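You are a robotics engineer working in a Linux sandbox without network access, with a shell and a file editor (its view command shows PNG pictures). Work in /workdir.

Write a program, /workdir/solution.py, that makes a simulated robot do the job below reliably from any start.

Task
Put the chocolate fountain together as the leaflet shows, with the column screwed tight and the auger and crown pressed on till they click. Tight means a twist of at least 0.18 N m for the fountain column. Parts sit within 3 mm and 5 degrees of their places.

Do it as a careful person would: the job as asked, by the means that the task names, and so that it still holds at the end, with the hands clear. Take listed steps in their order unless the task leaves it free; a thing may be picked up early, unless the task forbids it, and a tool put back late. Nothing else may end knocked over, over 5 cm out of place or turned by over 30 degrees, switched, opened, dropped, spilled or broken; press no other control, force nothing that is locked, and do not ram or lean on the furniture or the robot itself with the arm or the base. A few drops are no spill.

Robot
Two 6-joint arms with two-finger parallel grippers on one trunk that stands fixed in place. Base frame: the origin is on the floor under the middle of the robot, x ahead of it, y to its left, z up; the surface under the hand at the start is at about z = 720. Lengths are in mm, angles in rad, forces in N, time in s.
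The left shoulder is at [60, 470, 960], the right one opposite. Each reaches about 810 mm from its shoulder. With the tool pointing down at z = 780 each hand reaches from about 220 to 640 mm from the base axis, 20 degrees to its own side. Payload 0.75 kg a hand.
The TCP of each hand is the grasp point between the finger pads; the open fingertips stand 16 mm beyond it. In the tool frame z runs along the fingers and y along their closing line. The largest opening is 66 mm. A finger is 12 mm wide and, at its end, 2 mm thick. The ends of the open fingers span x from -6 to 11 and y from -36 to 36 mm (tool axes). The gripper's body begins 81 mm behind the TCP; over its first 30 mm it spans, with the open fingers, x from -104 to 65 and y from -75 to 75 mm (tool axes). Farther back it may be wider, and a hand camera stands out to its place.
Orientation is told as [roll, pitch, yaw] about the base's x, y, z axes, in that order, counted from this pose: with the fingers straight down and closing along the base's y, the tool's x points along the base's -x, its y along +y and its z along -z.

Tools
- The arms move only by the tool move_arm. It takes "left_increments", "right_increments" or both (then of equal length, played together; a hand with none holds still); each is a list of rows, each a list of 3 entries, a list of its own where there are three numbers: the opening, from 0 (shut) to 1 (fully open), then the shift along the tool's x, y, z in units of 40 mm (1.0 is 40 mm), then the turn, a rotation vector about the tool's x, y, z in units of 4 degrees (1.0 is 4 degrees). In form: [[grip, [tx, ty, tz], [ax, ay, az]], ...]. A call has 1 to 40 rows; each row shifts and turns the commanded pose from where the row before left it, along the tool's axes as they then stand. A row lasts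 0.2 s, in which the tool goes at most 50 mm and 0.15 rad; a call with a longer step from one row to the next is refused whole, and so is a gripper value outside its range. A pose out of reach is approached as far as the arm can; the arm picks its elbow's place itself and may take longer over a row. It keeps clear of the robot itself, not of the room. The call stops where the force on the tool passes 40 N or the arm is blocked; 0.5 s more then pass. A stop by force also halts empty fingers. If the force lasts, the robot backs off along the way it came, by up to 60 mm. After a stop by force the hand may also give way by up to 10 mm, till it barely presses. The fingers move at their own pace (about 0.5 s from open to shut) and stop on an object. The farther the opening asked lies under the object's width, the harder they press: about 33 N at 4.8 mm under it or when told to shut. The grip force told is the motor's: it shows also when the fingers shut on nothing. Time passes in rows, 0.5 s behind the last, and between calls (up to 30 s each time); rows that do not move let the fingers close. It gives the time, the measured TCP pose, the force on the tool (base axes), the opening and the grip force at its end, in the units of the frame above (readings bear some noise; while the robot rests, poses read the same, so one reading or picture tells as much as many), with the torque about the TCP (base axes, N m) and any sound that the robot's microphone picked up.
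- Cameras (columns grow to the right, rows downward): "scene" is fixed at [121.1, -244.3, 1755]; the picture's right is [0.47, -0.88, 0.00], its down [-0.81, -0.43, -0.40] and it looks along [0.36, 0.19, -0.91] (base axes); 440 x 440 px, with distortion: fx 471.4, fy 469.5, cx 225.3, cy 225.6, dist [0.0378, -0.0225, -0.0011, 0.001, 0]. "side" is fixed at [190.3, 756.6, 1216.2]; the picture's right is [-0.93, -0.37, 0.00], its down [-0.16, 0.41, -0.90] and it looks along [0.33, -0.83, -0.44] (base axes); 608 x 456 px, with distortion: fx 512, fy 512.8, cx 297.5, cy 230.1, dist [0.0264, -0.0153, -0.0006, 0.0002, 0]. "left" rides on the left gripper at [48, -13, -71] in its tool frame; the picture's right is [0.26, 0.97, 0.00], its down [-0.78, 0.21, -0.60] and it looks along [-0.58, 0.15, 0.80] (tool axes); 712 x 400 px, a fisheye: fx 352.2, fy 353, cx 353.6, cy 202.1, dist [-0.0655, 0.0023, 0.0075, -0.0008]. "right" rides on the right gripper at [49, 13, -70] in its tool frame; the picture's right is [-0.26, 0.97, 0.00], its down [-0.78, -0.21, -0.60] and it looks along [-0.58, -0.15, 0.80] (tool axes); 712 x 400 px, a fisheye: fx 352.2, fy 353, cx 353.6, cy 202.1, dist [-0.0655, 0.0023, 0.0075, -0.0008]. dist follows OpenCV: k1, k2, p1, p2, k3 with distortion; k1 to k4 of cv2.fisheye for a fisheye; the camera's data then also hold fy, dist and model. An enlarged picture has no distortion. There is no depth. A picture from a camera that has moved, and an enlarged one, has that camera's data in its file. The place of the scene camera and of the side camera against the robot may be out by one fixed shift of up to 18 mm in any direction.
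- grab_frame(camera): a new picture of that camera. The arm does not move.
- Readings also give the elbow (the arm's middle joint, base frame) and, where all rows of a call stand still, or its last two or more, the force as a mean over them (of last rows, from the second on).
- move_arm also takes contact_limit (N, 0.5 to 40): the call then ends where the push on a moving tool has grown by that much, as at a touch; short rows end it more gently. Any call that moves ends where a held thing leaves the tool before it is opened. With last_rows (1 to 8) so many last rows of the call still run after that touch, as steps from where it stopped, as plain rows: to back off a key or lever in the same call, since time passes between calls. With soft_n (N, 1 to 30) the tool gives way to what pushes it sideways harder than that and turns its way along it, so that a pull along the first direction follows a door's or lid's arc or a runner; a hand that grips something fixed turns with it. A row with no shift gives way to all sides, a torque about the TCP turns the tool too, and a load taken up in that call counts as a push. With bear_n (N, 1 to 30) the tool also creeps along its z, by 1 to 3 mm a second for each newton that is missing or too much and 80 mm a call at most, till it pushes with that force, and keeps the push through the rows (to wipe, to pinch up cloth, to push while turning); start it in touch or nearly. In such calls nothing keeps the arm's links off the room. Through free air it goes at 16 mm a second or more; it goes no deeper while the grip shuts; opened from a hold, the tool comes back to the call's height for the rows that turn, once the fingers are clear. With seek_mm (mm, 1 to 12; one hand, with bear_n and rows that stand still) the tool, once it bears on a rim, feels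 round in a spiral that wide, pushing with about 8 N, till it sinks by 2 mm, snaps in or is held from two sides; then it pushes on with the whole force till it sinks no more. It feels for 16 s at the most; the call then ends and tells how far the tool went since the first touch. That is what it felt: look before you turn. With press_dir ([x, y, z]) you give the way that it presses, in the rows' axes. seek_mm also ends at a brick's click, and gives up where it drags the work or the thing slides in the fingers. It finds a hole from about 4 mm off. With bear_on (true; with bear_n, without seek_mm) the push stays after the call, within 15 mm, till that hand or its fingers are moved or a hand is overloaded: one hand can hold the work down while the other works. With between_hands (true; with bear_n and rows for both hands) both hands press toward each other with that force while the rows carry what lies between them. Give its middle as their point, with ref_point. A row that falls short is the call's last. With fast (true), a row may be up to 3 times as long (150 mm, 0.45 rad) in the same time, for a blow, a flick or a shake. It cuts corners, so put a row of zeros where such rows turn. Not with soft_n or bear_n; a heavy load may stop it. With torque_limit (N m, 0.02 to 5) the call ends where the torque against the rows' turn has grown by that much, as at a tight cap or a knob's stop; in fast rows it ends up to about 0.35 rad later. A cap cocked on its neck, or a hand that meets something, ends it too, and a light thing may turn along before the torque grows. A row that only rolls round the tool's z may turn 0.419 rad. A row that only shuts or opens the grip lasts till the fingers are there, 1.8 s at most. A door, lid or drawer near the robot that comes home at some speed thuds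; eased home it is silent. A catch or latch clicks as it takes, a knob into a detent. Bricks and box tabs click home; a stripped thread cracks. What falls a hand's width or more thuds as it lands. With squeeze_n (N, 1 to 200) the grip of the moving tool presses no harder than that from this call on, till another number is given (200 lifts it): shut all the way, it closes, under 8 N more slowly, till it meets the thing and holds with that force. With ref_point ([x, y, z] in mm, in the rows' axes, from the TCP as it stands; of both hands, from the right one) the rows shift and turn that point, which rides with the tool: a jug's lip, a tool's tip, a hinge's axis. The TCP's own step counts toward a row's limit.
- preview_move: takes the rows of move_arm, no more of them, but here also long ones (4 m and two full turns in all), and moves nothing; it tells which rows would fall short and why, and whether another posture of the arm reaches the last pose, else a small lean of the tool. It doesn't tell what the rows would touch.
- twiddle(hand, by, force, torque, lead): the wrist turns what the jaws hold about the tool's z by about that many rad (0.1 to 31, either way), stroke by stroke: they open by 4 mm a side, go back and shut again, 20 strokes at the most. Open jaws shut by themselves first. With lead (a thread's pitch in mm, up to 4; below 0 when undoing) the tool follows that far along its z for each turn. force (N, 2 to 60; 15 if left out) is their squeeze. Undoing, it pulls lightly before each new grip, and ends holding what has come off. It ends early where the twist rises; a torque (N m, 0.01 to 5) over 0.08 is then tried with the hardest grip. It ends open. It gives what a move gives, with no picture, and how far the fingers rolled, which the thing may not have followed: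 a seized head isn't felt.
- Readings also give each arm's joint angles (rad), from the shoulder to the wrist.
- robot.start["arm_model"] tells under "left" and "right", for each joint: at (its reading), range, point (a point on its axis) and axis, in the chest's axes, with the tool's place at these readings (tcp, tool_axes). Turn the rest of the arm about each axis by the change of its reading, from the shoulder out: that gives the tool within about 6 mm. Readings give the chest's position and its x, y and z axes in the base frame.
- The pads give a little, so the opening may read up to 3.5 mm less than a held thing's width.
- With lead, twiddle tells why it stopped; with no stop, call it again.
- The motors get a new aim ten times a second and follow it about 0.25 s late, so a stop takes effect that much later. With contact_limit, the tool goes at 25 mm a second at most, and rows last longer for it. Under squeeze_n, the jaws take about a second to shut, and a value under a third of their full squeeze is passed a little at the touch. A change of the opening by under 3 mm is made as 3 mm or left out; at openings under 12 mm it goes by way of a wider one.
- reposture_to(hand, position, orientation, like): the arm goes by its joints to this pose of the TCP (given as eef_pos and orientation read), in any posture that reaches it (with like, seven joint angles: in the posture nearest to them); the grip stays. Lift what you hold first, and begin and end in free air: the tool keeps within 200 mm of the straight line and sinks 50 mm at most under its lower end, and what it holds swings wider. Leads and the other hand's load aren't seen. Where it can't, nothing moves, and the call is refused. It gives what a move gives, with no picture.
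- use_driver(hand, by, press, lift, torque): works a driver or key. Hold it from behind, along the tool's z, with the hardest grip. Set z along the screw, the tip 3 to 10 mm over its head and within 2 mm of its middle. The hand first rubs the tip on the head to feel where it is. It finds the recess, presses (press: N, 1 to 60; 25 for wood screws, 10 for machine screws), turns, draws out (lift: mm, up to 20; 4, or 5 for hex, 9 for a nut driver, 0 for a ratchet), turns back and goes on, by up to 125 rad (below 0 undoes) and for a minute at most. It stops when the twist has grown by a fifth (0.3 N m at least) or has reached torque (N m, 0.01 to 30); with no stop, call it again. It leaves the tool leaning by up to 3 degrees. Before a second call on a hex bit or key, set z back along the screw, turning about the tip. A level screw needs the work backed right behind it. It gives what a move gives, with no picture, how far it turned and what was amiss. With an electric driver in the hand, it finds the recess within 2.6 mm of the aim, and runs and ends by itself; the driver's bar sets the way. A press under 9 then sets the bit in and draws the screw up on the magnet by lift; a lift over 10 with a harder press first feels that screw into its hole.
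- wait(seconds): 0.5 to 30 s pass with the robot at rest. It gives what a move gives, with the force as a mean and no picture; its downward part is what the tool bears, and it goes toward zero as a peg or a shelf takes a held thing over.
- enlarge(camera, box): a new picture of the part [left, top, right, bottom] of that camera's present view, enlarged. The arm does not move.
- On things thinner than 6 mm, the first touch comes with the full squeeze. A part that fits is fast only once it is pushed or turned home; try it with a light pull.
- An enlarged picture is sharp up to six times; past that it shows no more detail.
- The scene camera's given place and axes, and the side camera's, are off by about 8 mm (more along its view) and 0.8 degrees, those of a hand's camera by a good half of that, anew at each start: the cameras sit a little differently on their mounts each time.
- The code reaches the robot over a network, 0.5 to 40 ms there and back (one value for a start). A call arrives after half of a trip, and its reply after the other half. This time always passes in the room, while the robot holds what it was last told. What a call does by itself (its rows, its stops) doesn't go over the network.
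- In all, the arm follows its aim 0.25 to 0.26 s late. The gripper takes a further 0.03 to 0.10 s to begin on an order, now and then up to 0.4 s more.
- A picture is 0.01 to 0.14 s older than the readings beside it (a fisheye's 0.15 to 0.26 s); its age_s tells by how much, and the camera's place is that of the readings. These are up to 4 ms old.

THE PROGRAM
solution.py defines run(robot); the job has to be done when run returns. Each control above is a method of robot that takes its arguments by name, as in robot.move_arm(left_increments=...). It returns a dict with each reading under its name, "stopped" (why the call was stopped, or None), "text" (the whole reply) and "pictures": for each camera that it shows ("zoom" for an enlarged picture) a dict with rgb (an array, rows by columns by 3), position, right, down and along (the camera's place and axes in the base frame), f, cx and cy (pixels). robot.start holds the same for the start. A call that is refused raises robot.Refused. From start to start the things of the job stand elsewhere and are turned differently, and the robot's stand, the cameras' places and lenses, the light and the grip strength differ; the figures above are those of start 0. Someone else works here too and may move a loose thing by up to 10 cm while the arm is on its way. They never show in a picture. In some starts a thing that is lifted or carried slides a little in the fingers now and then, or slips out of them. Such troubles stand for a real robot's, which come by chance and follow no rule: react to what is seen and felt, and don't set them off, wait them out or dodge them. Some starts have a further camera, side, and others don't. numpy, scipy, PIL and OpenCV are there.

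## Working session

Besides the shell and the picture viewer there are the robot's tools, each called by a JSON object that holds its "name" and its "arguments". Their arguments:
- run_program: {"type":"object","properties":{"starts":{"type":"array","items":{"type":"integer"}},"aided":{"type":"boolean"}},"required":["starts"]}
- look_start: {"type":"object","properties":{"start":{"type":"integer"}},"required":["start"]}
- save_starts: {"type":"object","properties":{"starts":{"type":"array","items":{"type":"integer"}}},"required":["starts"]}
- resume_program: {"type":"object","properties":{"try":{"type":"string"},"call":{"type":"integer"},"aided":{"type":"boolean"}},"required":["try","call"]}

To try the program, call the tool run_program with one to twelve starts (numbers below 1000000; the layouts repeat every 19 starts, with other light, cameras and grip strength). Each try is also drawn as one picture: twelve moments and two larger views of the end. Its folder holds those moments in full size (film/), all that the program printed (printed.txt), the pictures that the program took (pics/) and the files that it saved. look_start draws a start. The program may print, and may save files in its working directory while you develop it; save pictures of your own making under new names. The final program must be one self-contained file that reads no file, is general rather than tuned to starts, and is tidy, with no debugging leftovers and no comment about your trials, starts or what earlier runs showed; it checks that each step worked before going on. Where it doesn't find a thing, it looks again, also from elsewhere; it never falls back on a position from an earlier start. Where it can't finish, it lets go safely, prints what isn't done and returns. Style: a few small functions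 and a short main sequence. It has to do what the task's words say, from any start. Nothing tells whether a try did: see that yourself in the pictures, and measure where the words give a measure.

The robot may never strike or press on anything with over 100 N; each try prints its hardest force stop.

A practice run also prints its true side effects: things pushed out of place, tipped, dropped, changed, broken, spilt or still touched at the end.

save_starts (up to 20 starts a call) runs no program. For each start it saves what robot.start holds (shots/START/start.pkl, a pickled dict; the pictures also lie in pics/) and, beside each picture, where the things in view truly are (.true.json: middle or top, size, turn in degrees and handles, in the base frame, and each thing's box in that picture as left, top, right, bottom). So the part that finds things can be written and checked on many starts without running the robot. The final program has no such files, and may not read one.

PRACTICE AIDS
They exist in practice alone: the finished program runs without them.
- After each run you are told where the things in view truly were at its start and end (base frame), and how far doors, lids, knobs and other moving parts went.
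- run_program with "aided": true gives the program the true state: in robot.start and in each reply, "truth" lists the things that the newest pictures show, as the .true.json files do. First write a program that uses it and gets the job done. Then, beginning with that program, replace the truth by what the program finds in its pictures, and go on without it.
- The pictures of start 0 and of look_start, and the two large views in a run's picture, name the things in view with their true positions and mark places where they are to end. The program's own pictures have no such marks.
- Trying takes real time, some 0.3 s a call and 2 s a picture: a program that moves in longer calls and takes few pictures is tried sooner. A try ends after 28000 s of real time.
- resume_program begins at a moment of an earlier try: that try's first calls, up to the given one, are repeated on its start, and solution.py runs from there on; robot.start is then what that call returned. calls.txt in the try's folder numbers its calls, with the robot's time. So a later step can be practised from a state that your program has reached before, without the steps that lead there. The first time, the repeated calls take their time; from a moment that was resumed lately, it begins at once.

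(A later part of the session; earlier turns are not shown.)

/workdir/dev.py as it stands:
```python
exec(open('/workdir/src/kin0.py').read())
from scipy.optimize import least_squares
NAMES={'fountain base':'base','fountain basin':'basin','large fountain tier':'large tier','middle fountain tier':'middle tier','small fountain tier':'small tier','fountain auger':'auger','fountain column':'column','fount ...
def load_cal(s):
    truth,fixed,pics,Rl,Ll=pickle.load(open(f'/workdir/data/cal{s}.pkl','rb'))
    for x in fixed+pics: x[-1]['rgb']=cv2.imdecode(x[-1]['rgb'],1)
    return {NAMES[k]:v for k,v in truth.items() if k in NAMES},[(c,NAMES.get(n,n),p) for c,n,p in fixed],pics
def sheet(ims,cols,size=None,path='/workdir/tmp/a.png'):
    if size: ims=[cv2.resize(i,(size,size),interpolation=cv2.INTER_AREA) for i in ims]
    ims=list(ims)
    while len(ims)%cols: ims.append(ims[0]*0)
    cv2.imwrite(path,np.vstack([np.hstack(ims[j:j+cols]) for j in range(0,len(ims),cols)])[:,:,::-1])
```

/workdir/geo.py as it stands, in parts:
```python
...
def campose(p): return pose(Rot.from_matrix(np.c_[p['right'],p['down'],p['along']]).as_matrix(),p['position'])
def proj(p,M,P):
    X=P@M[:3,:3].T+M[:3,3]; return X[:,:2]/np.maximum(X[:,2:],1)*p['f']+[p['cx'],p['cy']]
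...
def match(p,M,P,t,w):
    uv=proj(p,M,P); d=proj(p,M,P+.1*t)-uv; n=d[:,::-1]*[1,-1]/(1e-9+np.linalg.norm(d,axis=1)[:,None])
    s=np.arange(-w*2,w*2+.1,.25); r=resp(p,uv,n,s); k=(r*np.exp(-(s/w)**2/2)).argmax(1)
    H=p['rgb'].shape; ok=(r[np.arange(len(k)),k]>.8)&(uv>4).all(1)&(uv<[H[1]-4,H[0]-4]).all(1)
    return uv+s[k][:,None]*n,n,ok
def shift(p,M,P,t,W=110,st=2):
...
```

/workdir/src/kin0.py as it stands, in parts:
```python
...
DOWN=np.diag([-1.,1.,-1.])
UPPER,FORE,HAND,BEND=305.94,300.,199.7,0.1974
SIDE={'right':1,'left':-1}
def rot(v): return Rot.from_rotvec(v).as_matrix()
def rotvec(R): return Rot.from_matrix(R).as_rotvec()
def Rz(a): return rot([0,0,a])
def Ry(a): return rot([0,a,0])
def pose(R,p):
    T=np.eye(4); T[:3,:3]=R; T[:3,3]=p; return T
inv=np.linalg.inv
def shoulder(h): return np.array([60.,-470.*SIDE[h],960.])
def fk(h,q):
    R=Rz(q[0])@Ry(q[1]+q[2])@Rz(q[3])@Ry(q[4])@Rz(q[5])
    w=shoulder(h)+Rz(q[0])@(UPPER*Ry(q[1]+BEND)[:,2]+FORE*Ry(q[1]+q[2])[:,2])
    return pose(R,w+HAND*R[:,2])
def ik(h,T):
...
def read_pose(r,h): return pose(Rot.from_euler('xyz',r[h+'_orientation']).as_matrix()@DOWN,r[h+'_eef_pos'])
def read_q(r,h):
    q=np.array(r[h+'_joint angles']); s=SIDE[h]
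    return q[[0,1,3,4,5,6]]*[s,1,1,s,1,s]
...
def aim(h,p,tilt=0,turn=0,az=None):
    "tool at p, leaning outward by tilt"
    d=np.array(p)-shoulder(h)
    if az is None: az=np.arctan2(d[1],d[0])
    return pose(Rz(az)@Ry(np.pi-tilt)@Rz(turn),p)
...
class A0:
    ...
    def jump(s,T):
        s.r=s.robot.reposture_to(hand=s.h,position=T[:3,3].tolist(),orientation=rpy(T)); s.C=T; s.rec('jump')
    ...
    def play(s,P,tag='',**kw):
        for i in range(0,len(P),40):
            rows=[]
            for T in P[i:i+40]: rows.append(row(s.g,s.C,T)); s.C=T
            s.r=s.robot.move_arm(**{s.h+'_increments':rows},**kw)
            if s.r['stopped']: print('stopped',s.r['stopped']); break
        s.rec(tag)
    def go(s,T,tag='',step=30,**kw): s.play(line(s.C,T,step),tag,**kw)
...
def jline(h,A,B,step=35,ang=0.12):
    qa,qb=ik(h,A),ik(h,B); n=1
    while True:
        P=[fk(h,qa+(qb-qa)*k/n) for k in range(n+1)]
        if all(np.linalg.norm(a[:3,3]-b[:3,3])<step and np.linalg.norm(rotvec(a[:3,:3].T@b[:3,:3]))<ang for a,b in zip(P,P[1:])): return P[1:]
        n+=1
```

```bash
cd /workdir; python3 - <<'EOF'
s=open('geo.py').read()
s=s.replace("k=(r*np.exp(-(s/w)**2/2)).argmax(1)","pk=np.zeros(r.shape,bool); pk[:,1:-1]=(r[:,1:-1]>=r[:,2:])&(r[:,1:-1]>r[:,:-2]); r=r*pk; k=(r*np.exp(-(s/w)**2/2)).argmax(1)")
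s=s.replace("s=np.arange(-w*2,w*2+.1,.25)","s=np.arange(-w*2,w*2+.1,.125)")
open('geo.py','w').write(s)
EOF
python3 geo.py | cut -c1-260 | grep -v dir; python3 cal.py >/dev/null; cat > cal2.py <<'EOF'
exec(open('dev.py').read())
res=pickle.load(open('data/calres.pkl','rb'))
def tw(x): return pose(rot(x[3:]*np.pi/180),x[:3])
for mode in ('joint+cam','joint+cam+grav','joint+cam+base','joint+cam+base+grav'):
  print(mode)
  for s in (8,0,13,2):
    for h in SIDE:
        D=[d for d in res if d['s']==s and d['h']==h and d['no']>=3 and d['err']<.3]
        def model(x,d):
            q=d['q']; dq=np.radians(x[:6]).copy()
            if 'grav' in mode:
                T=fk(h,q); w=T[:3,3]-100*T[:3,2]; r=np.hypot(*(w-shoulder(h))[:2]); dq[1]+=np.radians(x[18])*r/500; dq[2]+=np.radians(x[19])*(r-UPPER*np.sin(q[1]+BEND))/300;  dq[4]+=np.radians(x[20])*(r-UPPER*np.sin(q[1]+BEND)-FORE*np.sin(q[1]+q[2]))/100
            T=fk(h,q+dq)@inv(fk(h,q))@d['T']
            if 'base' in mode: T=pose(np.eye(3),x[12:15])@T
            return T@tw(x[6:12])@d['X']
        def f(x,raw=False):
            E=[d['X']@inv(model(x,d))@d['cam']@inv(d['X']) for d in D]
            e=np.array([np.r_[E[:3,3],np.degrees(rotvec(E[:3,:3]))] for E in E])
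            if raw: return e
            return np.r_[(e*[1,1,1,5,5,5]).ravel(),x*.02]
        o=least_squares(f,np.zeros(21)); x=o.x
        print(s,h[0],len(D),'rms',f(x,1).std(0),'dq',x[:6].round(1),'cam',x[6:12].round(1),x[12:15].round(0) if 'base' in mode else '',x[18:].round(1) if 'grav' in mode else '')
EOF
python3 cal2.py
```

```text
base 7 0.13 [(0.0, 0.0), (72.0, 0.0), (74.0, 3.0), (73.4, 8.0), (67.2, 52.9), (65.0, 57.5), (61.0, 57.5), (60.0, 59.9), (13.8, 59.9), (13.8, 74.0), (12.4, 75.8), (3.9, 76.5), (3.9, 87.0), (2.0, 89.9), (0.0, 90.0)]
basin 7 0.11 [(14.5, 0.0), (67.0, -0.3), (83.9, 35.7), (83.9, 35.7), (65.0, 3.0), (14.6, 3.7)]
large tier 7 0.12 [(59.0, 0.0), (61.0, 0.0), (60.9, 2.0), (25.2, 17.8), (25.5, 30.9), (21.5, 30.9), (21.7, 13.7)]
middle tier 8 0.11 [(47.0, 0.0), (49.0, 0.0), (49.0, 2.0), (22.4, 17.9), (22.5, 31.0), (18.5, 31.0), (18.7, 13.8)]
small tier 8 0.11 [(36.0, 0.0), (38.0, 0.0), (38.0, 2.0), (19.4, 18.0), (19.5, 31.0), (15.5, 31.0), (15.7, 13.9)]
crown 8 0.12 [(15.0, 0.0), (18.6, 0.0), (18.6, 10.0), (25.3, 16.0), (25.4, 24.2), (22.7, 24.2), (12.1, 9.4), (12.0, 9.0), (15.0, 9.0)]
column 7 0.23 [(18.7, -0.5), (23.8, 0.6), (24.0, 47.8), (21.0, 49.0), (20.9, 75.9), (18.0, 76.0), (17.9, 102.0), (15.1, 102.0), (14.9, 132.3), (11.7, 132.8), (12.0, 20.0), (14.0, 18.0), (14.0, 5.0)]
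auger 2 0.08 [(0.0, 0.0), (10.1, 0.4), (10.4, 18.4), (3.9, 19.0), (3.9, 109.0), (0.1, 112.1), (0.0, 112.0)]
joint+cam
8 r 15 rms [0.31 0.51 0.61 0.1  0.06 0.03] dq [ 0.5  0.1 -0.1 -1.3 -0.   6.2] cam [ -6.5  -1.4   3.4   0.1   0.1 -10. ]  
8 l 16 rms [0.77 0.72 0.77 0.11 0.06 0.06] dq [ 1.1 -0.4  0.7 -3.5 -1.1 18.6] cam [  0.1  -4.2   0.3  -0.4  -0.3 -19.3]  
0 r 9 rms [0.38 0.6  0.79 0.11 0.03 0.06] dq [-0.3  0.1  0.1  1.1 -0.2 -8.2] cam [  1.4  -0.4 -13.9   0.2   0.1   8.2]  
0 l 11 rms [0.37 0.59 0.63 0.1  0.11 0.06] dq [ 1.  -0.3  0.3 -2.6 -0.2 -0.9] cam [-0.4  2.7 -3.   0.   0.6 -0.8]  
13 r 7 rms [0.63 0.28 0.45 0.06 0.06 0.05] dq [  0.2   0.2  -0.4  -0.5   0.9 -11.8] cam [-1.  -3.5 -1.7  0.2  0.1 12.8]  
13 l 11 rms [1.58 1.94 2.07 0.13 0.15 0.13] dq [-0.9  1.3 -1.5  3.8  3.3 74.9] cam [ -1.    4.3  -2.6   0.   -0.1 -79.6]  
2 r 10 rms [0.77 0.72 0.4  0.13 0.06 0.1 ] dq [ 1.6  0.6 -1.  -4.8  1.3 20.2] cam [ -2.5  -0.6   6.9  -0.2   0.3 -23. ]  
2 l 13 rms [1.13 0.76 0.54 0.09 0.15 0.07] dq [ 1.   0.8 -1.3 -3.2  2.4 -8.8] cam [ 0.4  3.2  1.3 -0.2  0.1  8.2]  
joint+cam+grav
8 r 15 rms [0.31 0.5  0.62 0.09 0.06 0.03] dq [ 0.5 -0.1  0.  -1.3 -0.   6.4] cam [ -6.5  -1.4   3.5   0.1   0.1 -10.2]  [ 0.1 -0.1  0.1]
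8 l 16 rms [0.71 0.72 0.69 0.1  0.09 0.06] dq [ 1.1 -0.8  1.  -3.5 -1.  16.4] cam [  0.2  -4.1   0.3  -0.5  -0.3 -17.1]  [ 0.4 -0.3 -0.2]
0 r 9 rms [0.37 0.6  0.78 0.11 0.04 0.06] dq [-0.3 -0.1  0.2  1.1 -0.1 -7.7] cam [  1.3  -0.4 -13.7   0.2   0.1   7.8]  [ 0.1 -0.1  0. ]
0 l 11 rms [0.38 0.58 0.6  0.1  0.11 0.06] dq [ 1.  -0.5  0.7 -2.6 -0.2 -1.4] cam [-0.4  2.8 -2.8  0.   0.6 -0.4]  [ 0.1 -0.4  0.1]
13 r 7 rms [0.64 0.25 0.34 0.05 0.04 0.04] dq [ 0.1  0.5 -0.1 -0.4  0.9 -9.7] cam [-1.2 -3.2 -1.9  0.2  0.1 10.6]  [-0.4 -0.4  0. ]
13 l 11 rms [1.39 2.08 1.52 0.12 0.19 0.13] dq [-0.9  2.8 -1.6  3.8  3.2  2.8] cam [-4.   0.5 -3.6  0.  -0.  -7.6]  [-1.4 -0.1  0.2]
2 r 10 rms [0.63 0.66 0.44 0.12 0.09 0.1 ] dq [ 1.5  0.6 -0.8 -4.7  1.3 24.5] cam [ -2.3  -0.8   7.3  -0.1   0.4 -27.4]  [-0.  -0.3  0.7]
2 l 13 rms [1.15 0.75 0.51 0.09 0.13 0.07] dq [ 1.   1.1 -1.4 -3.2  2.4 -9.3] cam [ 0.6  3.3  1.1 -0.2  0.1  8.7]  [-0.2 -0.   0.1]
joint+cam+base
8 r 15 rms [0.31 0.42 0.62 0.1  0.07 0.04] dq [ 0.5  0.1  0.1 -1.3 -0.1  5.7] cam [-6.1 -1.3  3.7  0.1  0.1 -9.5] [1. 0. 1.] 
8 l 16 rms [0.38 0.49 0.64 0.11 0.07 0.06] dq [ 1.1  0.1  0.1 -3.5 -1.   7.9] cam [-0.  -4.1  1.1 -0.4 -0.3 -8.6] [-2.  3.  1.] 
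0 r 9 rms [0.24 0.71 0.63 0.1  0.04 0.06] dq [-0.4  0.2 -0.3  1.1  0.1 -2.4] cam [  0.9  -1.  -14.    0.2   0.1   2.4] [-2. -1. -1.] 
0 l 11 rms [0.25 0.42 0.59 0.1  0.1  0.05] dq [ 0.8 -0.1 -0.  -2.6 -0.1  8.2] cam [ -0.9   2.1  -2.    0.1   0.6 -10.2] [0. 3. 1.] 
13 r 7 rms [0.15 0.3  0.44 0.06 0.05 0.02] dq [ 0.4 -0.1 -0.1 -0.4  0.8 -3.7] cam [-1.5 -1.1 -1.9  0.2  0.1  4.9] [ 4. -1.  0.] 
13 l 11 rms [0.42 0.82 1.45 0.09 0.18 0.1 ] dq [ -1.1   0.2  -0.1   3.9   3.1 -18.6] cam [-0.7 -1.5 -4.6  0.1 -0.1 13.7] [ 9. -4. -4.] 
2 r 10 rms [0.17 0.31 0.28 0.06 0.04 0.07] dq [ 1.3  0.3  0.  -4.9  0.8  6.3] cam [-2.7 -2.2  4.3 -0.2  0.  -9.3] [1. 5. 1.] 
2 l 13 rms [0.23 0.63 0.41 0.1  0.15 0.06] dq [ 0.8  0.7 -0.8 -3.3  1.9 -6.6] cam [ 1.4 -0.3  2.5 -0.2  0.1  5.8] [5. 3. 3.] 
joint+cam+base+grav
8 r 15 rms [0.29 0.38 0.65 0.09 0.06 0.03] dq [ 0.5 -0.3  0.3 -1.3 -0.1  7. ] cam [ -6.   -1.2   3.4   0.1   0.1 -10.7] [ 1.  1. -0.] [ 0.3 -0.2  0. ]
8 l 16 rms [0.38 0.5  0.64 0.11 0.07 0.06] dq [ 1.1  0.2  0.1 -3.5 -1.   7. ] cam [-0.  -4.1  0.9 -0.4 -0.3 -7.7] [-2.  3.  2.] [-0.1 -0.1 -0.1]
0 r 9 rms [0.27 0.7  0.57 0.1  0.05 0.06] dq [-0.4 -0.1  0.1  1.1  0.2 -2.1] cam [  0.9  -1.1 -14.4   0.2   0.2   2.1] [-2. -0. -3.] [ 0.3 -0.5  0.1]
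0 l 11 rms [0.25 0.42 0.59 0.09 0.09 0.05] dq [ 0.8 -0.2 -0.2 -2.6 -0.1 10.7] cam [ -0.9   2.   -1.8   0.1   0.6 -12.7] [0. 3. 1.] [0.  0.1 0. ]
13 r 7 rms [0.17 0.28 0.3  0.05 0.04 0.03] dq [ 0.4  0.3  1.2 -0.4  0.7  2.6] cam [-1.9 -0.8 -1.6  0.2  0.1 -1.5] [ 4. -2.  0.] [-0.3 -1.4  0.1]
13 l 11 rms [0.46 0.86 1.36 0.09 0.17 0.11] dq [ -1.1   0.1   0.9   3.9   3.2 -17.3] cam [-0.8 -1.4 -4.7  0.1 -0.1 12.4] [ 9. -4. -5.] [ 0.  -1.1  0.3]
2 r 10 rms [0.13 0.3  0.23 0.07 0.04 0.07] dq [ 1.3  0.1  0.4 -4.8  0.8  6.6] cam [-2.7 -2.1  4.  -0.2  0.1 -9.5] [2. 5. 0.] [ 0.2 -0.4  0.2]
2 l 13 rms [0.23 0.59 0.34 0.11 0.13 0.07] dq [ 0.8  0.7 -0.1 -3.3  2.  -7.4] cam [ 1.6 -0.4  3.2 -0.2  0.1  6.6] [5. 3. 3.] [ 0.  -0.8  0.4]
```

```bash
cd /workdir
cat > src/e3.py <<'EOF'
def run(robot):
    R=A0(robot,'right'); L=A0(robot,'left'); out=[]
    R.jump(aim('right',[250,-560,1080]))
    p=robot.start['pictures']['side']
    for turn in (0,np.pi/2):
        L.jump(aim('left',[470,380,900],0,turn,az=-0.14)); L.play([L.C]*3)
        for dz,half in ((25,55),(110,150)):
            d=L.T[:3,3]+[0,0,dz]-p['position']; z=d@p['along']
            u=p['f']*(d@p['right'])/z+p['cx']; v=p['fy']*(d@p['down'])/z+p['cy']; w=half*p['f']/z
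            out.append((L.T,robot.enlarge(camera='side',box=[int(u-w),int(v-w),int(u+w),int(v+w)])['pictures']['zoom']))
    pickle.dump(out,open('log.pkl','wb'))
    for b in ([100.5,-50,600,300],[-50,0,300,300]):
        try:
            z=robot.enlarge(camera='left',box=b)['pictures']['zoom']; print(z['f'],z['cx'],z['cy'])
        except Exception as e: print(e)
EOF
./mk kin0 e3
```

```text
(no output)
```

{"name": "run_program", "arguments": {"starts": [8], "aided": true}}

```text
start 8: the program ran to its end; ended at 8 s after 11 calls; force stops 0; side effects: none; picture: runs/007_start8/film.png
truly, at the start (base frame, mm): fountain base middle [384.0, -165.0, 765.0], turned 0.0 degrees; fountain basin middle [373.0, -386.0, 738.0], turned 145.0 degrees; large fountain tier middle [456.0, 58.0, 735.0], turned -180.0 degrees; middle fountain tier middle [585.0, -47.0, 735.0], turned -15.0 degrees; small fountain tier middle [638.0, 123.0, 735.0], turned -53.0 degrees; fountain auger middle [616.0, -439.0, 790.0], turned 91.0 degrees; fountain column middle [619.0, -196.0, 742.0], turned -168.0 degrees; fountain crown middle [450.0, 190.0, 732.0], turned 40.0 degrees
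truly, at the end (base frame, mm): fountain base middle [384.0, -165.0, 765.0], turned 0.0 degrees; fountain basin middle [373.0, -386.0, 738.0], turned 145.0 degrees; large fountain tier middle [456.0, 58.0, 735.0], turned -180.0 degrees; middle fountain tier middle [585.0, -47.0, 735.0], turned -15.0 degrees; small fountain tier middle [638.0, 123.0, 735.0], turned -53.0 degrees; fountain auger middle [616.0, -439.0, 790.0], turned 91.0 degrees; fountain column middle [619.0, -196.0, 742.0], turned -168.0 degrees; fountain crown middle [450.0, 190.0, 732.0], turned 40.0 degrees; wide stock bag middle [476.0, 474.0, 760.0], turned 80.0 degrees; green tea sachet middle [477.0, 634.0, 723.0], turned 105.0 degrees; tub lid middle [451.0, 723.0, 774.0], turned 122.0 degrees; food tub middle [451.0, 723.0, 746.0], turned 122.0 degrees
-50 is not a number from 0 to 400
-50 is not a number from 0 to 712
```

```bash
cd /workdir; python3 - <<'EOF'
__name__='x'; exec(open('geo.py').read())
out=pickle.load(open('runs/007_start8/log.pkl','rb')); ims=[]
for i,(T,p) in enumerate(out):
    im=(255*(p['rgb']/255.)**.55).astype(np.uint8); M=inv(campose(p))@T; ax=0 if i<2 else 1; st=10 if i%2==0 else 50
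    for a in range(-15,16):
        for z in range(-30,4):
            P=np.zeros((1,3)); P[0,ax]=a*st; P[0,2]=z*st
            cv2.circle(im,tuple(proj(p,M,P)[0].round().astype(int)),3 if a==z==0 else 1,(255,0,0),-1)
    ims.append(im)
truth,fixed,pics=load_cal(13); f=[p for h,t,l,p in pics if t=='f']
ims+=[cv2.resize((255*(p['rgb']/255.)**.5).astype(np.uint8)[178:],(608,ims[0].shape[0])) for p in (f[3],f[4])]
sheet([ims[k] for k in (0,1,4,2,3,5)],3)
EOF
```

```text
(no output)
```

View /workdir/tmp/a.png

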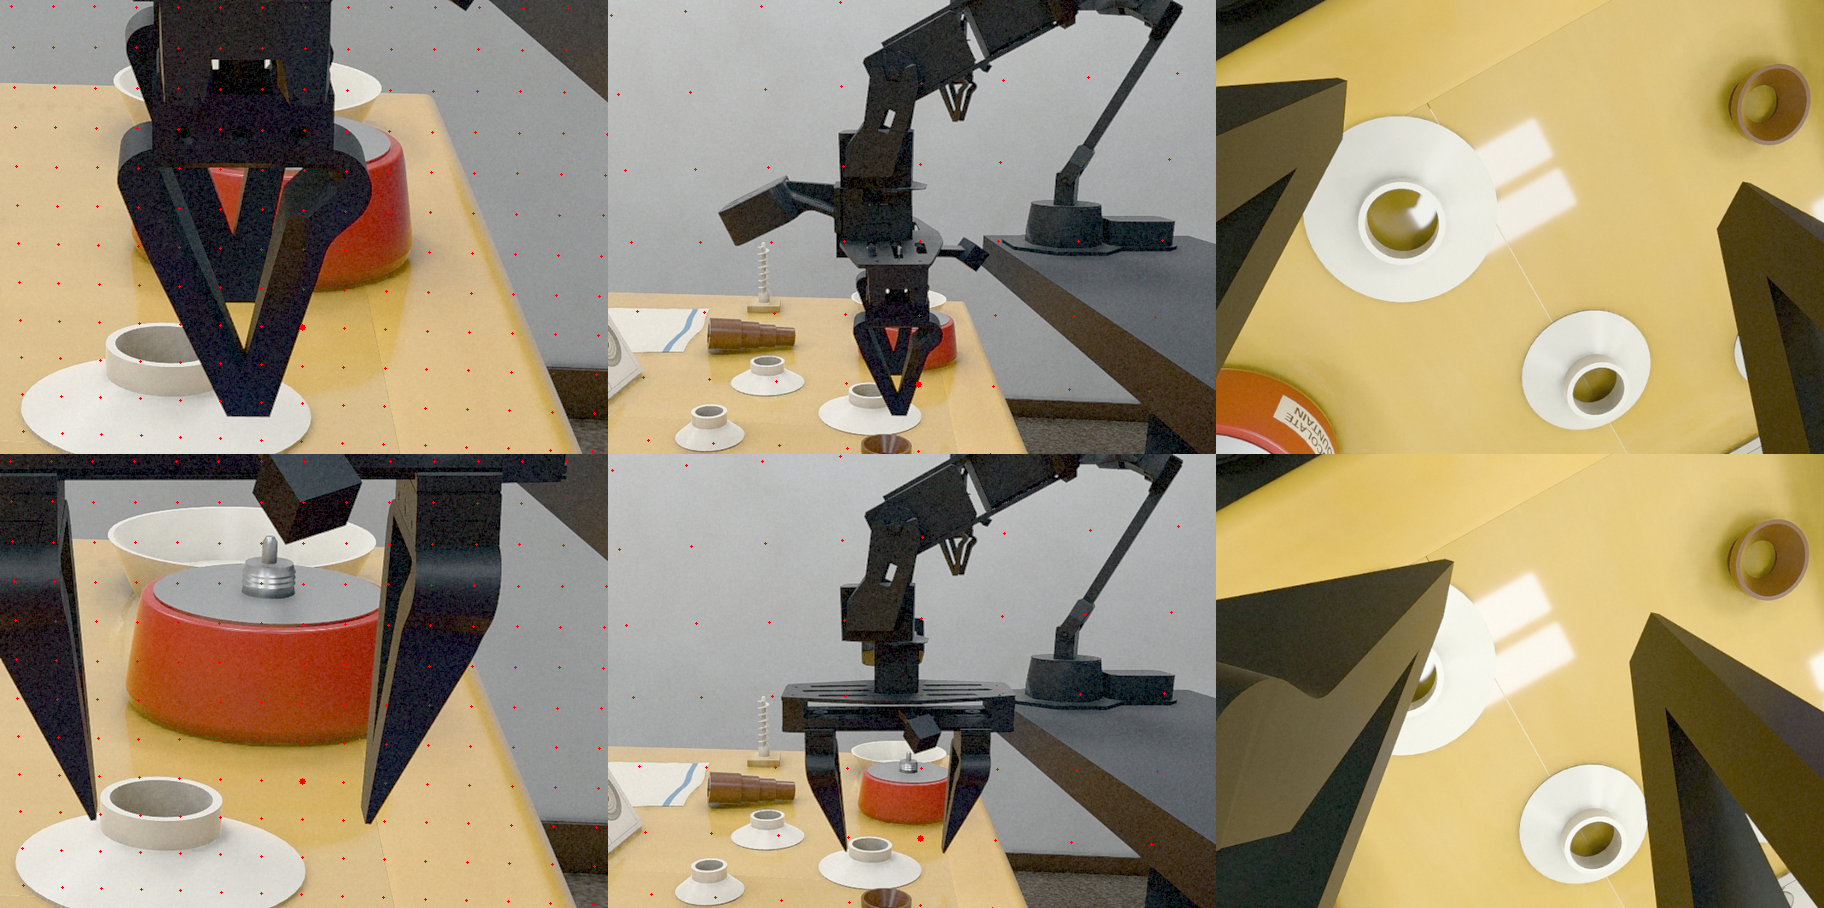

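```bash
cd /workdir; cat > fing.py <<'EOF'
__name__='x'; exec(open('geo.py').read())
def tw(x): return pose(rot(x[3:]*np.pi/180),x[:3])
def fing(g,o):
    w,th,sx,sy,y0,sx2,ky=g; P=[];T=[]
    for s in (1,-1):
        y=o/2+y0
        for a,b,n in (((w,y,16),(-w,y,16),10),((-w,y,16),(-w-sx*30,y+ky*30,-14),25),((w,y+th,16),(w+sx*30,y+th+sy*30,-14),25)):
            a=np.array(a)*[1,s,1]; b=np.array(b)*[1,s,1]; P.append(a+np.linspace(.08,.92,n)[:,None]*(b-a)); T.append(np.tile((b-a)/np.linalg.norm(b-a),(n,1)))
    return np.vstack(P),np.vstack(T)
g=np.array([5,1,.42,.5,0,0,0]); V=[]; K=[]
for s in (8,0,13,2):
    truth,fixed,pics=load_cal(s)
    for h in SIDE:
        f=[(l[2],p) for hh,t,l,p in pics if t=='f' and hh==h][:2]+[(l[2],p) for hh,t,l,p in pics if t=='v' and hh==h][:2]
        vs=[(p,inv(read_pose(r,h))@campose(p),r[h+'_opening']) for r,p in f]
        Ds=[]
        for p,X,o in vs:
            m=(p['rgb'].max(2)<55).astype(np.uint8); Ds.append(np.minimum(cv2.distanceTransform(m,2,5)+cv2.distanceTransform(1-m,2,5),60))
        rng=np.random.default_rng(0); xs=rng.normal(size=(3000,6))*[5,5,7,.3,.3,.3]
        for it in range(6):
            sc=sum(cv2.remap(D,np.array([proj(p,inv(tw(x)@X),fing(g,o)[0]) for x in xs],np.float32),None,1,borderValue=10).sum(1) for D,(p,X,o) in zip(Ds[:3],vs))
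            el=xs[np.argsort(sc)[:20]]; xs=np.vstack([el,rng.multivariate_normal(el[:6].mean(0),np.cov(el.T),200)])
        V.append(vs); K.append(el[0])
K=np.array(K)
for w in (10,6,3,2,1.5):
    obs=[[match(p,inv(tw(x)@X),*fing(g,o),w) for p,X,o in vs] for vs,x in zip(V,K)]
    def f(z):
        K=z[7:].reshape(-1,6)
        return np.concatenate([((proj(p,inv(tw(x)@X),fing(z[:7],o)[0])-e)*n).sum(1)[ok] for vs,x,ob in zip(V,K,obs) for (p,X,o),(e,n,ok) in zip(vs,ob)]+[(K/[50,50,50,2,2,2]).ravel(),z[5:6]])
    o=least_squares(f,np.r_[g,K.ravel()],loss='cauchy',f_scale=w/3); g=o.x[:7]; K=o.x[7:].reshape(-1,6)
print(g.round(3).tolist(),np.median(abs(o.fun))); print(K); print([[round(o,1) for p,X,o in vs] for vs in V][:2]); print(V[0][0][1].round(4).tolist(),V[2][0][1].round(4).tolist())
EOF
time python3 fing.py
```

```text
[4.916, 2.38, 0.274, 0.44, -0.113, -0.0, 0.093] 0.3405766252022001
[[ -8.66  -2.35   2.43   0.    -3.83   0.03]
 [ -1.62  -4.07   2.08  -0.47  -4.13   0.31]
 [ -0.02  -1.39 -12.78  -0.15  -3.8    0.07]
 [ -2.87   1.69  -2.39  -0.24  -3.5   -0.42]
 [ -3.68  -1.38  -2.93   0.14  -3.84  -0.03]
 [ -3.25  -1.09  -2.77   0.59  -3.85  -0.05]
 [ -4.07  -3.07   4.06  -0.4   -4.05  -0.46]
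 [ -2.08  -1.47   3.42  -0.28  -3.54  -0.01]]
[[66.1, 33.0, 66.1, 66.1], [66.1, 33.0, 66.1, 66.1]]
[[-0.2569, -0.7763, -0.5756, 48.145], [0.9664, -0.2059, -0.1537, 13.079], [0.0008, -0.5958, 0.8031, -70.3355], [0.0, 0.0, 0.0, 1.0]] [[-0.2542, -0.7751, -0.5784, 48.9372], [0.9671, -0.2047, -0.1508, 13.1348], [-0.0015, -0.5978, 0.8017, -69.4852], [0.0, 0.0, 0.0, 1.0]]
real	0m32.367s
user	0m40.034s
sys	0m0.164s
```

```bash
cd /workdir; python3 - <<'EOF'
s=open('fing.py').read()
s=s.replace("w,th,sx,sy,y0,sx2,ky=g","w,th,sx,sy,y0,sx2,ky,th2,zs=g").replace("(((w,y,16),(-w,y,16),10),((-w,y,16),(-w-sx*30,y+ky*30,-14),25),((w,y+th,16),(w+sx*30,y+th+sy*30,-14),25))","(((w,y+th2,16+zs),(-w,y+th2,16-zs),10),((-w,y,16),(-w-sx*30,y+ky*30,-14),25),((w,y+th,16),(w+(sx+sx2)*30,y+th+sy*30,-14),25))")
s=s.replace("g=np.array([5,1,.42,.5,0,0,0])","g=np.array([5,1,.42,.5,0,0,0,0,0])").replace("z[7:]","z[9:]").replace("z[:7]","z[:9]").replace("o.x[:7]","o.x[:9]").replace("o.x[7:]","o.x[9:]").replace("z[5:6]])","np.repeat(K[:,4].mean(),300)])")
s=s.replace("for w in (10,6,3,2,1.5)","for w in (16,16,10,10,6,3,2,1.5)")
s=s[:s.index("print([[round")]+"""
ims=[]
for vs,x in list(zip(V,K))[:4]:
    p,X,o=vs[1]; im=(255*(p['rgb']/255.)**.6).astype(np.uint8)
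    for u in proj(p,inv(tw(x)@X),fing(g,o)[0]): cv2.circle(im,tuple(u.round().astype(int)),2,(0,255,255),-1)
    ims.append(im)
sheet(ims[:3],3,450)
res=pickle.load(open('data/calres.pkl','rb'))
for s in (8,0,13,2):
  for h in SIDE:
    Xs=np.array([np.r_[d['X'][:3,3],np.degrees(rotvec(d['X'][:3,:3]))] for d in res if d['s']==s and d['h']==h]); print(s,h,Xs.mean(0),Xs.std(0))
"""
open('fing.py','w').write(s)
EOF
python3 fing.py
```

```text
[4.868, 2.146, 0.356, 0.443, -0.149, -0.157, 0.099, 0.05, -0.012] 0.2744555974072119
[[ -9.56  -2.33   3.04   0.07  -0.03   0.08]
 [ -2.56  -4.09   2.2   -0.51  -0.35   0.29]
 [ -1.97  -1.37 -12.69  -0.11   0.05   0.1 ]
 [ -4.1    1.69  -2.19  -0.26   0.34  -0.41]
 [ -4.94  -1.36  -2.68   0.18  -0.01  -0.02]
 [ -4.51  -1.1   -2.53   0.55  -0.    -0.09]
 [ -4.86  -3.06   4.3   -0.36  -0.24  -0.43]
 [ -2.9   -1.48   3.5   -0.35   0.26  -0.02]]
8 right [ 47.92  13.21 -70.51 -25.6  -33.33 100.81] [0.16 0.11 0.13 0.05 0.04 0.03]
8 left [ 48.43 -13.23 -71.52 -31.12 -24.04  72.41] [0.15 0.19 0.16 0.06 0.05 0.03]
0 right [ 48.95  13.47 -69.65 -25.76 -33.41 100.69] [0.14 0.21 0.14 0.06 0.06 0.04]
0 left [ 48.44 -13.27 -71.56 -31.28 -23.93  72.37] [0.16 0.16 0.21 0.03 0.04 0.04]
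13 right [ 47.86  13.22 -70.51 -25.67 -33.39 100.77] [0.11 0.15 0.14 0.04 0.05 0.03]
13 left [ 48.39 -13.23 -71.55 -31.18 -23.99  72.43] [0.13 0.14 0.15 0.03 0.05 0.03]
2 right [ 47.96  13.31 -70.52 -25.68 -33.39 100.8 ] [0.12 0.15 0.16 0.05 0.05 0.02]
2 left [ 48.47 -13.29 -71.51 -31.17 -24.02  72.44] [0.17 0.14 0.13 0.05 0.04 0.03]
```

View /workdir/tmp/a.png

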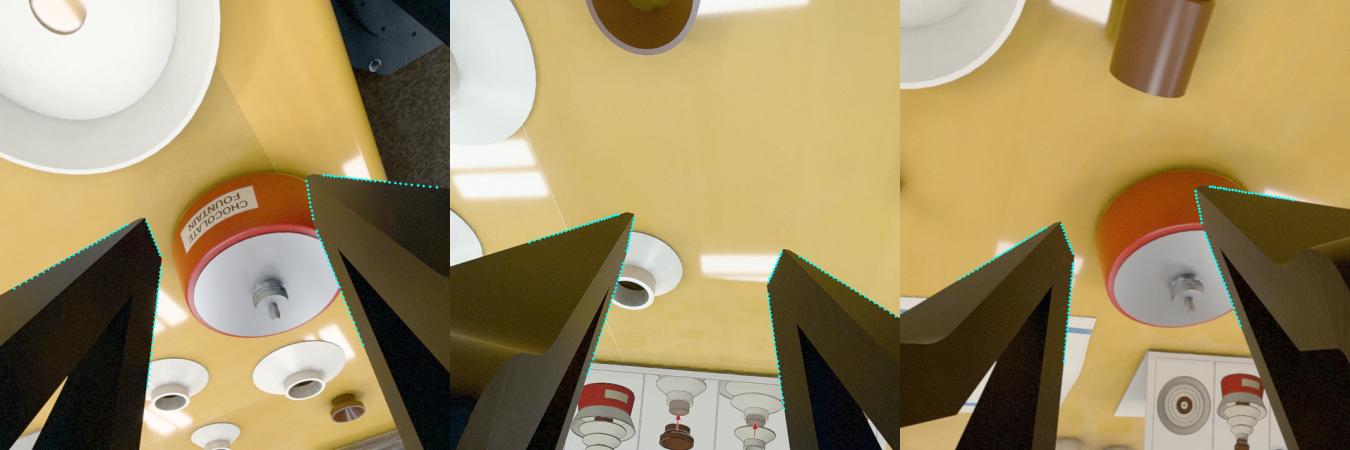

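```bash
cd /workdir
cat > cal2.py <<'EOF'
exec(open('dev.py').read())
res=pickle.load(open('data/calres.pkl','rb'))
def tw(x): return pose(rot(x[3:]*np.pi/180),x[:3])
for mode in ('base','base+tilt','base+fore','base+wr','base+fore+wr','base+fore+wr+tilt','tcp','tcp+base'):
  tot=[]
  for s in (8,0,13,2):
    for h in SIDE:
        D=[d for d in res if d['s']==s and d['h']==h and d['no']>=3 and d['err']<.3]
        def model(x,d):
            q=d['q']; dq=np.radians(x[:6]).copy(); dq[5]=0
            T=fk(h,q+dq)@inv(fk(h,q))@d['T']
            if 'tcp' in mode: T[:3,3]=(fk(h,q+dq*[1,1,1,0,0,0])@inv(fk(h,q))@d['T'])[:3,3]
            if 'base' in mode: T[:3,3]+=x[12:15]
            if 'fore' in mode: T[:3,3]+=Rz(q[0])@Ry(q[1]+q[2])@x[15:18]
            if 'wr' in mode: T[:3,3]+=T[:3,:3]@Rz(-q[5])@x[18:21]
            if 'tilt' in mode: S=pose(np.eye(3),shoulder(h)); T=S@tw(np.r_[0,0,0,x[21:23],0])@inv(S)@T
            return T@tw(x[6:12])@d['X']
        def f(x,raw=False):
            E=[d['X']@inv(model(x,d))@d['cam']@inv(d['X']) for d in D]
            e=np.array([np.r_[E[:3,3],np.degrees(rotvec(E[:3,:3]))] for E in E])
            if raw: return e
            return np.r_[(e*[1,1,1,5,5,5]).ravel(),x*.05]
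        o=least_squares(f,np.zeros(23)); x=o.x; tot.append(f(x,1).std(0))
        if mode=='base+fore+wr+tilt': print(s,h[0],len(D),tot[-1],x.round(1))
  print(mode,np.sqrt((np.array(tot)**2).mean(0)))
EOF
python3 cal2.py
```

```text
base [0.29 0.55 0.71 0.09 0.1  0.06]
base+tilt [0.22 0.38 0.31 0.07 0.07 0.06]
base+fore [0.22 0.49 0.71 0.09 0.09 0.05]
base+wr [0.21 0.52 0.63 0.09 0.09 0.06]
base+fore+wr [0.23 0.46 0.54 0.08 0.09 0.05]
8 r 15 [0.27 0.25 0.29 0.07 0.08 0.04] [ 0.6 -0.3  0.1 -1.1  0.1  0.  -5.7 -1.8  1.6  0.   0.  -3.7  1.5  1.3 -0.5  0.1 -3.1  0.1  0.4  1.8  1.6 -0.3  0. ]
8 l 16 [0.22 0.17 0.26 0.05 0.08 0.05] [ 1.1  0.5 -0.2 -3.7 -0.9 -0.   0.8 -4.3  1.  -0.3 -0.2 -0.7 -2.2  3.7  3.8  1.9  0.7 -0.1 -0.  -1.5  1.  -0.  -0.4]
0 r 9 [0.29 0.45 0.32 0.09 0.05 0.08] [-0.2 -0.  -0.3  1.2  0.  -0.   1.6 -0.8 -7.1  0.1  0.1  0.1 -0.6  0.8 -4.8 -3.2 -1.7 -2.1  0.1 -0.  -7.1 -0.3 -0. ]
0 l 11 [0.14 0.32 0.24 0.07 0.05 0.03] [ 0.6 -0.1 -0.1 -2.4 -0.   0.  -1.   1.3 -2.  -0.1  0.4 -2.1  0.7  1.6 -0.8 -0.8 -0.2 -0.2  0.8  2.1 -2.  -0.2  0.3]
13 r 7 [0.12 0.24 0.18 0.04 0.04 0.02] [ 0.1 -0.  -0.2 -0.6  0.8  0.  -2.6 -0.9 -1.5  0.4  0.   0.9  3.3 -2.1 -0.2 -0.4  0.8  0.6  1.   1.2 -1.5  0.1  0.4]
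13 l 11 [0.17 0.15 0.26 0.04 0.05 0.05] [-1.1  0.7  0.2  3.4  2.4  0.  -1.4 -1.4 -1.1  0.4 -0.1 -4.8  8.7 -2.7  0.8 -1.  -0.9  0.5  0.2  0.5 -1.1  0.3 -0.7]
2 r 10 [0.09 0.16 0.16 0.05 0.02 0.08] [ 1.4  0.6  0.2 -4.7  0.7  0.  -2.5 -1.8  2.4 -0.3  0.  -2.9  1.6  3.2  2.2 -0.4 -0.3  1.5  0.3  0.4  2.4  0.  -0.4]
2 l 13 [0.19 0.4  0.4  0.09 0.12 0.06] [ 1.   0.4 -1.3 -3.2  2.6  0.   0.9  0.   1.1 -0.3  0.  -0.6  5.9  3.7  2.   2.7 -2.3 -0.7 -0.3 -1.2  1.1  0.1  0.4]
base+fore+wr+tilt [0.2  0.29 0.27 0.07 0.07 0.05]
tcp [1.19 1.53 1.29 0.16 0.11 0.07]
tcp+base [1.11 1.3  0.97 0.15 0.1  0.08]
```

```bash
cd /workdir
cat > sag.py <<'EOF'
exec(open('dev.py').read())
def jac(h,q):
    T=fk(h,q); J=np.zeros((6,6))
    for j in range(6):
        U=fk(h,q+np.eye(6)[j]*1e-5); J[:,j]=np.r_[(U[:3,3]-T[:3,3])/1e3,rotvec(U[:3,:3]@T[:3,:3].T)]/1e-5
    return J
for s in (8,10):
  R,L,P=pickle.load(open(f'runs/005_start{s}/log.pkl','rb'))
  for sl in (R[2:39],R[40:76]):
    e=np.array([ik('right',C)-ik('right',read_pose(r,'right')) for _,C,r in sl])
    tau=np.array([jac('right',read_q(r,'right')).T@np.r_[r['right_ft_force'],r['right_moment']] for _,C,r in sl])
    print(s,[('%.0f'%np.polyfit(e[:,j],tau[:,j],1)[0],'%.0f'%(1/np.polyfit(tau[:,j],e[:,j],1)[0]),'%.2f'%np.corrcoef(e[:,j],tau[:,j])[0,1]) for j in range(6)],tau.min(0),tau.max(0))
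for s in (8,0,13,2):
    *_,Rl,Ll=pickle.load(open(f'data/cal{s}.pkl','rb')); rows=[]
    for h,log in (('right',Rl),('left',Ll)):
        for a,b in zip(log,log[1:]):
            if b[0]!='view': continue
            q=ik(h,b[1]); d=q-ik(h,a[1]); e=ik(h,read_pose(b[2],h))-q; T=fk(h,q)
            rad=Rz(q[0])[:,0]; lev=[UPPER*np.sin(q[1]+BEND),FORE*np.sin(q[1]+q[2]),HAND*T[:3,2]@rad]
            rows.append(np.r_[d,e*1e3,lev,-jac(h,q)[2]])
    A=np.array(rows); out=[]
    for j in range(6):
        ok=abs(A[:,j])>.03; sg=np.sign(A[ok,j]); l=A[ok,15+j]
        X=np.c_[l,sg,sg*abs(l)] if j in (1,2,3,4) else np.c_[sg]
        c=np.linalg.lstsq(X,A[ok,6+j],rcond=None)[0]; out.append('%s %.1f'%(c.round(1),(X@c-A[ok,6+j]).std()))
    print(s,' | '.join(out))
EOF
python3 sag.py; python3 -c "
import pickle,numpy as np
for i in range(4):
  m=pickle.load(open(f'/workdir/shots/{i}/start.pkl','rb'))['arm_model']
  for h in m:
    p=np.array(m[h]['point']); u=p[3]-p[1]; print(np.linalg.norm(u).round(2),np.linalg.norm(p[5]-p[3]).round(2),np.linalg.norm(p[5]-m[h]['tcp']).round(2),(np.arctan2(np.hypot(*u[:2]),u[2])-m[h]['at'][1]).round(4),end=' | ')
"
```

```text
8 [('-19', '-307', '-0.25'), ('-3', '-16833', '-0.01'), ('-263', '-402', '-0.81'), ('-21', '-75', '-0.52'), ('-111', '-473', '-0.48'), ('-2', '-45', '-0.22')] [-0.54 -1.59 -2.33 -0.18 -1.23 -0.08] [0.59 1.13 3.71 0.39 2.22 0.07]
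8 [('-52', '-374', '-0.37'), ('-73', '-462', '-0.40'), ('-263', '-713', '-0.61'), ('-3', '-44', '-0.25'), ('-110', '-366', '-0.55'), ('-1', '-64', '-0.11')] [-0.78 -3.3  -2.6  -0.17 -1.46 -0.09] [1.31 1.68 4.26 0.18 2.2  0.09]
10 [('-34', '-295', '-0.34'), ('-43', '-1609', '-0.16'), ('-290', '-386', '-0.87'), ('-6', '-154', '-0.20'), ('-123', '-511', '-0.49'), ('-0', '-665', '-0.01')] [-0.52 -1.77 -2.63 -0.3  -1.03 -0.07] [0.66 1.11 3.82 0.31 2.23 0.08]
10 [('-12', '-1433', '-0.09'), ('-73', '-367', '-0.45'), ('-265', '-409', '-0.80'), ('-1', '-36', '-0.20'), ('-25', '-2816', '-0.09'), ('-0', '-224', '-0.04')] [-0.88 -2.   -2.72 -0.14 -1.39 -0.09] [0.72 1.57 3.68 0.1  2.1  0.09]
8 [-0.4] 4.0 | [ 38.   -1.1 -28.6] 6.5 | [ 25.3 -14.7  15.5] 11.5 | [39.  -3.8  1.9] 2.6 | [20.7 -4.4 -9.9] 5.5 | [-3.1] 4.7
0 [-1.1] 4.3 | [ 38.    4.3 -37.8] 3.5 | [29.4 -6.8 -4.9] 5.5 | [ 29.9  -0.8 -95.8] 3.6 | [-16.8  -2.9 -26.5] 3.7 | [-3.2] 3.9
13 [0.4] 3.1 | [ 39.1   8.  -49.5] 5.7 | [ 29.6  -4.2 -26. ] 9.9 | [58.7 -3.1 14.9] 2.5 | [12.1 -4.6 48.2] 6.0 | [-3.] 3.9
2 [-1.] 2.4 | [ 36.7   2.8 -33.5] 4.4 | [ 30.2  -1.  -20. ] 6.4 | [60.1 -4.  16.6] 2.7 | [-16.9  -4.   -3.7] 4.7 | [-3.8] 3.6
305.88 300.03 199.73 0.1958 | 305.86 300.11 199.83 0.1958 | 305.89 299.94 199.74 0.1961 | 305.86 299.95 199.72 0.196 | 305.87 300.0 199.73 0.1961 | 305.87 299.95 199.73 0.196 | 305.83 300.01 199.83 0.1959 | 305.79 300.09 199.73 0.196 | 
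```

```bash
cd /workdir; sed -i 's/305.94,300.,199.7,0.1974/305.86,300.,199.75,0.196/' src/kin0.py; cat > src/e4.py <<'EOF'
import re
def run(robot):
    R=A0(robot,'right'); h='right'
    def rep(tag):
        w=R.C[:3,3]-HAND*R.C[:3,2]-shoulder(h); out=[]
        for d in (w/np.linalg.norm(w)*(640-np.linalg.norm(w)),np.array([0,0,np.sqrt(640**2-w[:2]@w[:2])-w[2]])):
            t=robot.preview_move(right_increments=[[1,(R.C[:3,:3].T@d/40).tolist(),[0,0,0]]])['text']
            out+=re.findall(r'short by ([\d.]+) mm and ([\d.]+)',t)
        print(tag,'dp',(R.T[:3,3]-R.C[:3,3]).round(1),'z',R.T[2,3],'dq',((read_q(R.r,h)-ik(h,R.C))*1e3).round(0),R.r['right_ft_force'],R.r['right_moment'],[o[0] for o in out])
    R.g=0
    A=aim(h,[500,-290,880]); B=aim(h,[600,-230,880],.6)
    R.jump(A); rep('jump')
    for T in (B,A,B,A):
        R.play(jline(h,R.C,T)); rep('move')
        R.play([T]*5); rep(' rest')
    R.play(jline(h,R.C,B,10,.04)); rep('slow')
    R.jump(A); rep('jump')
    R.go(aim(h,[500,-290,760])); rep('down')
    for z in (750,740,735,730,725,720,715,715,715,710,705,720,730,740,760):
        R.go(aim(h,[500,-290,z]),step=3); rep(str(z))
    R.go(aim(h,[500,-290,700]),step=3,contact_limit=5); rep('contact'); print(R.r['text'].split('\n')[0],R.r['stopped'])
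    R.play([R.C]*5); rep(' rest')
    R.play([R.C]*10,bear_n=20); rep(' bear'); print([l for l in R.r['text'].split('\n') if not l.startswith(('left','right_','chest'))])
    R.play([R.C]*5); rep(' rest')
    R.go(R.C@pose(np.eye(3),[0,0,-60]))
EOF
./mk kin0 e4
```

```text
(no output)
```

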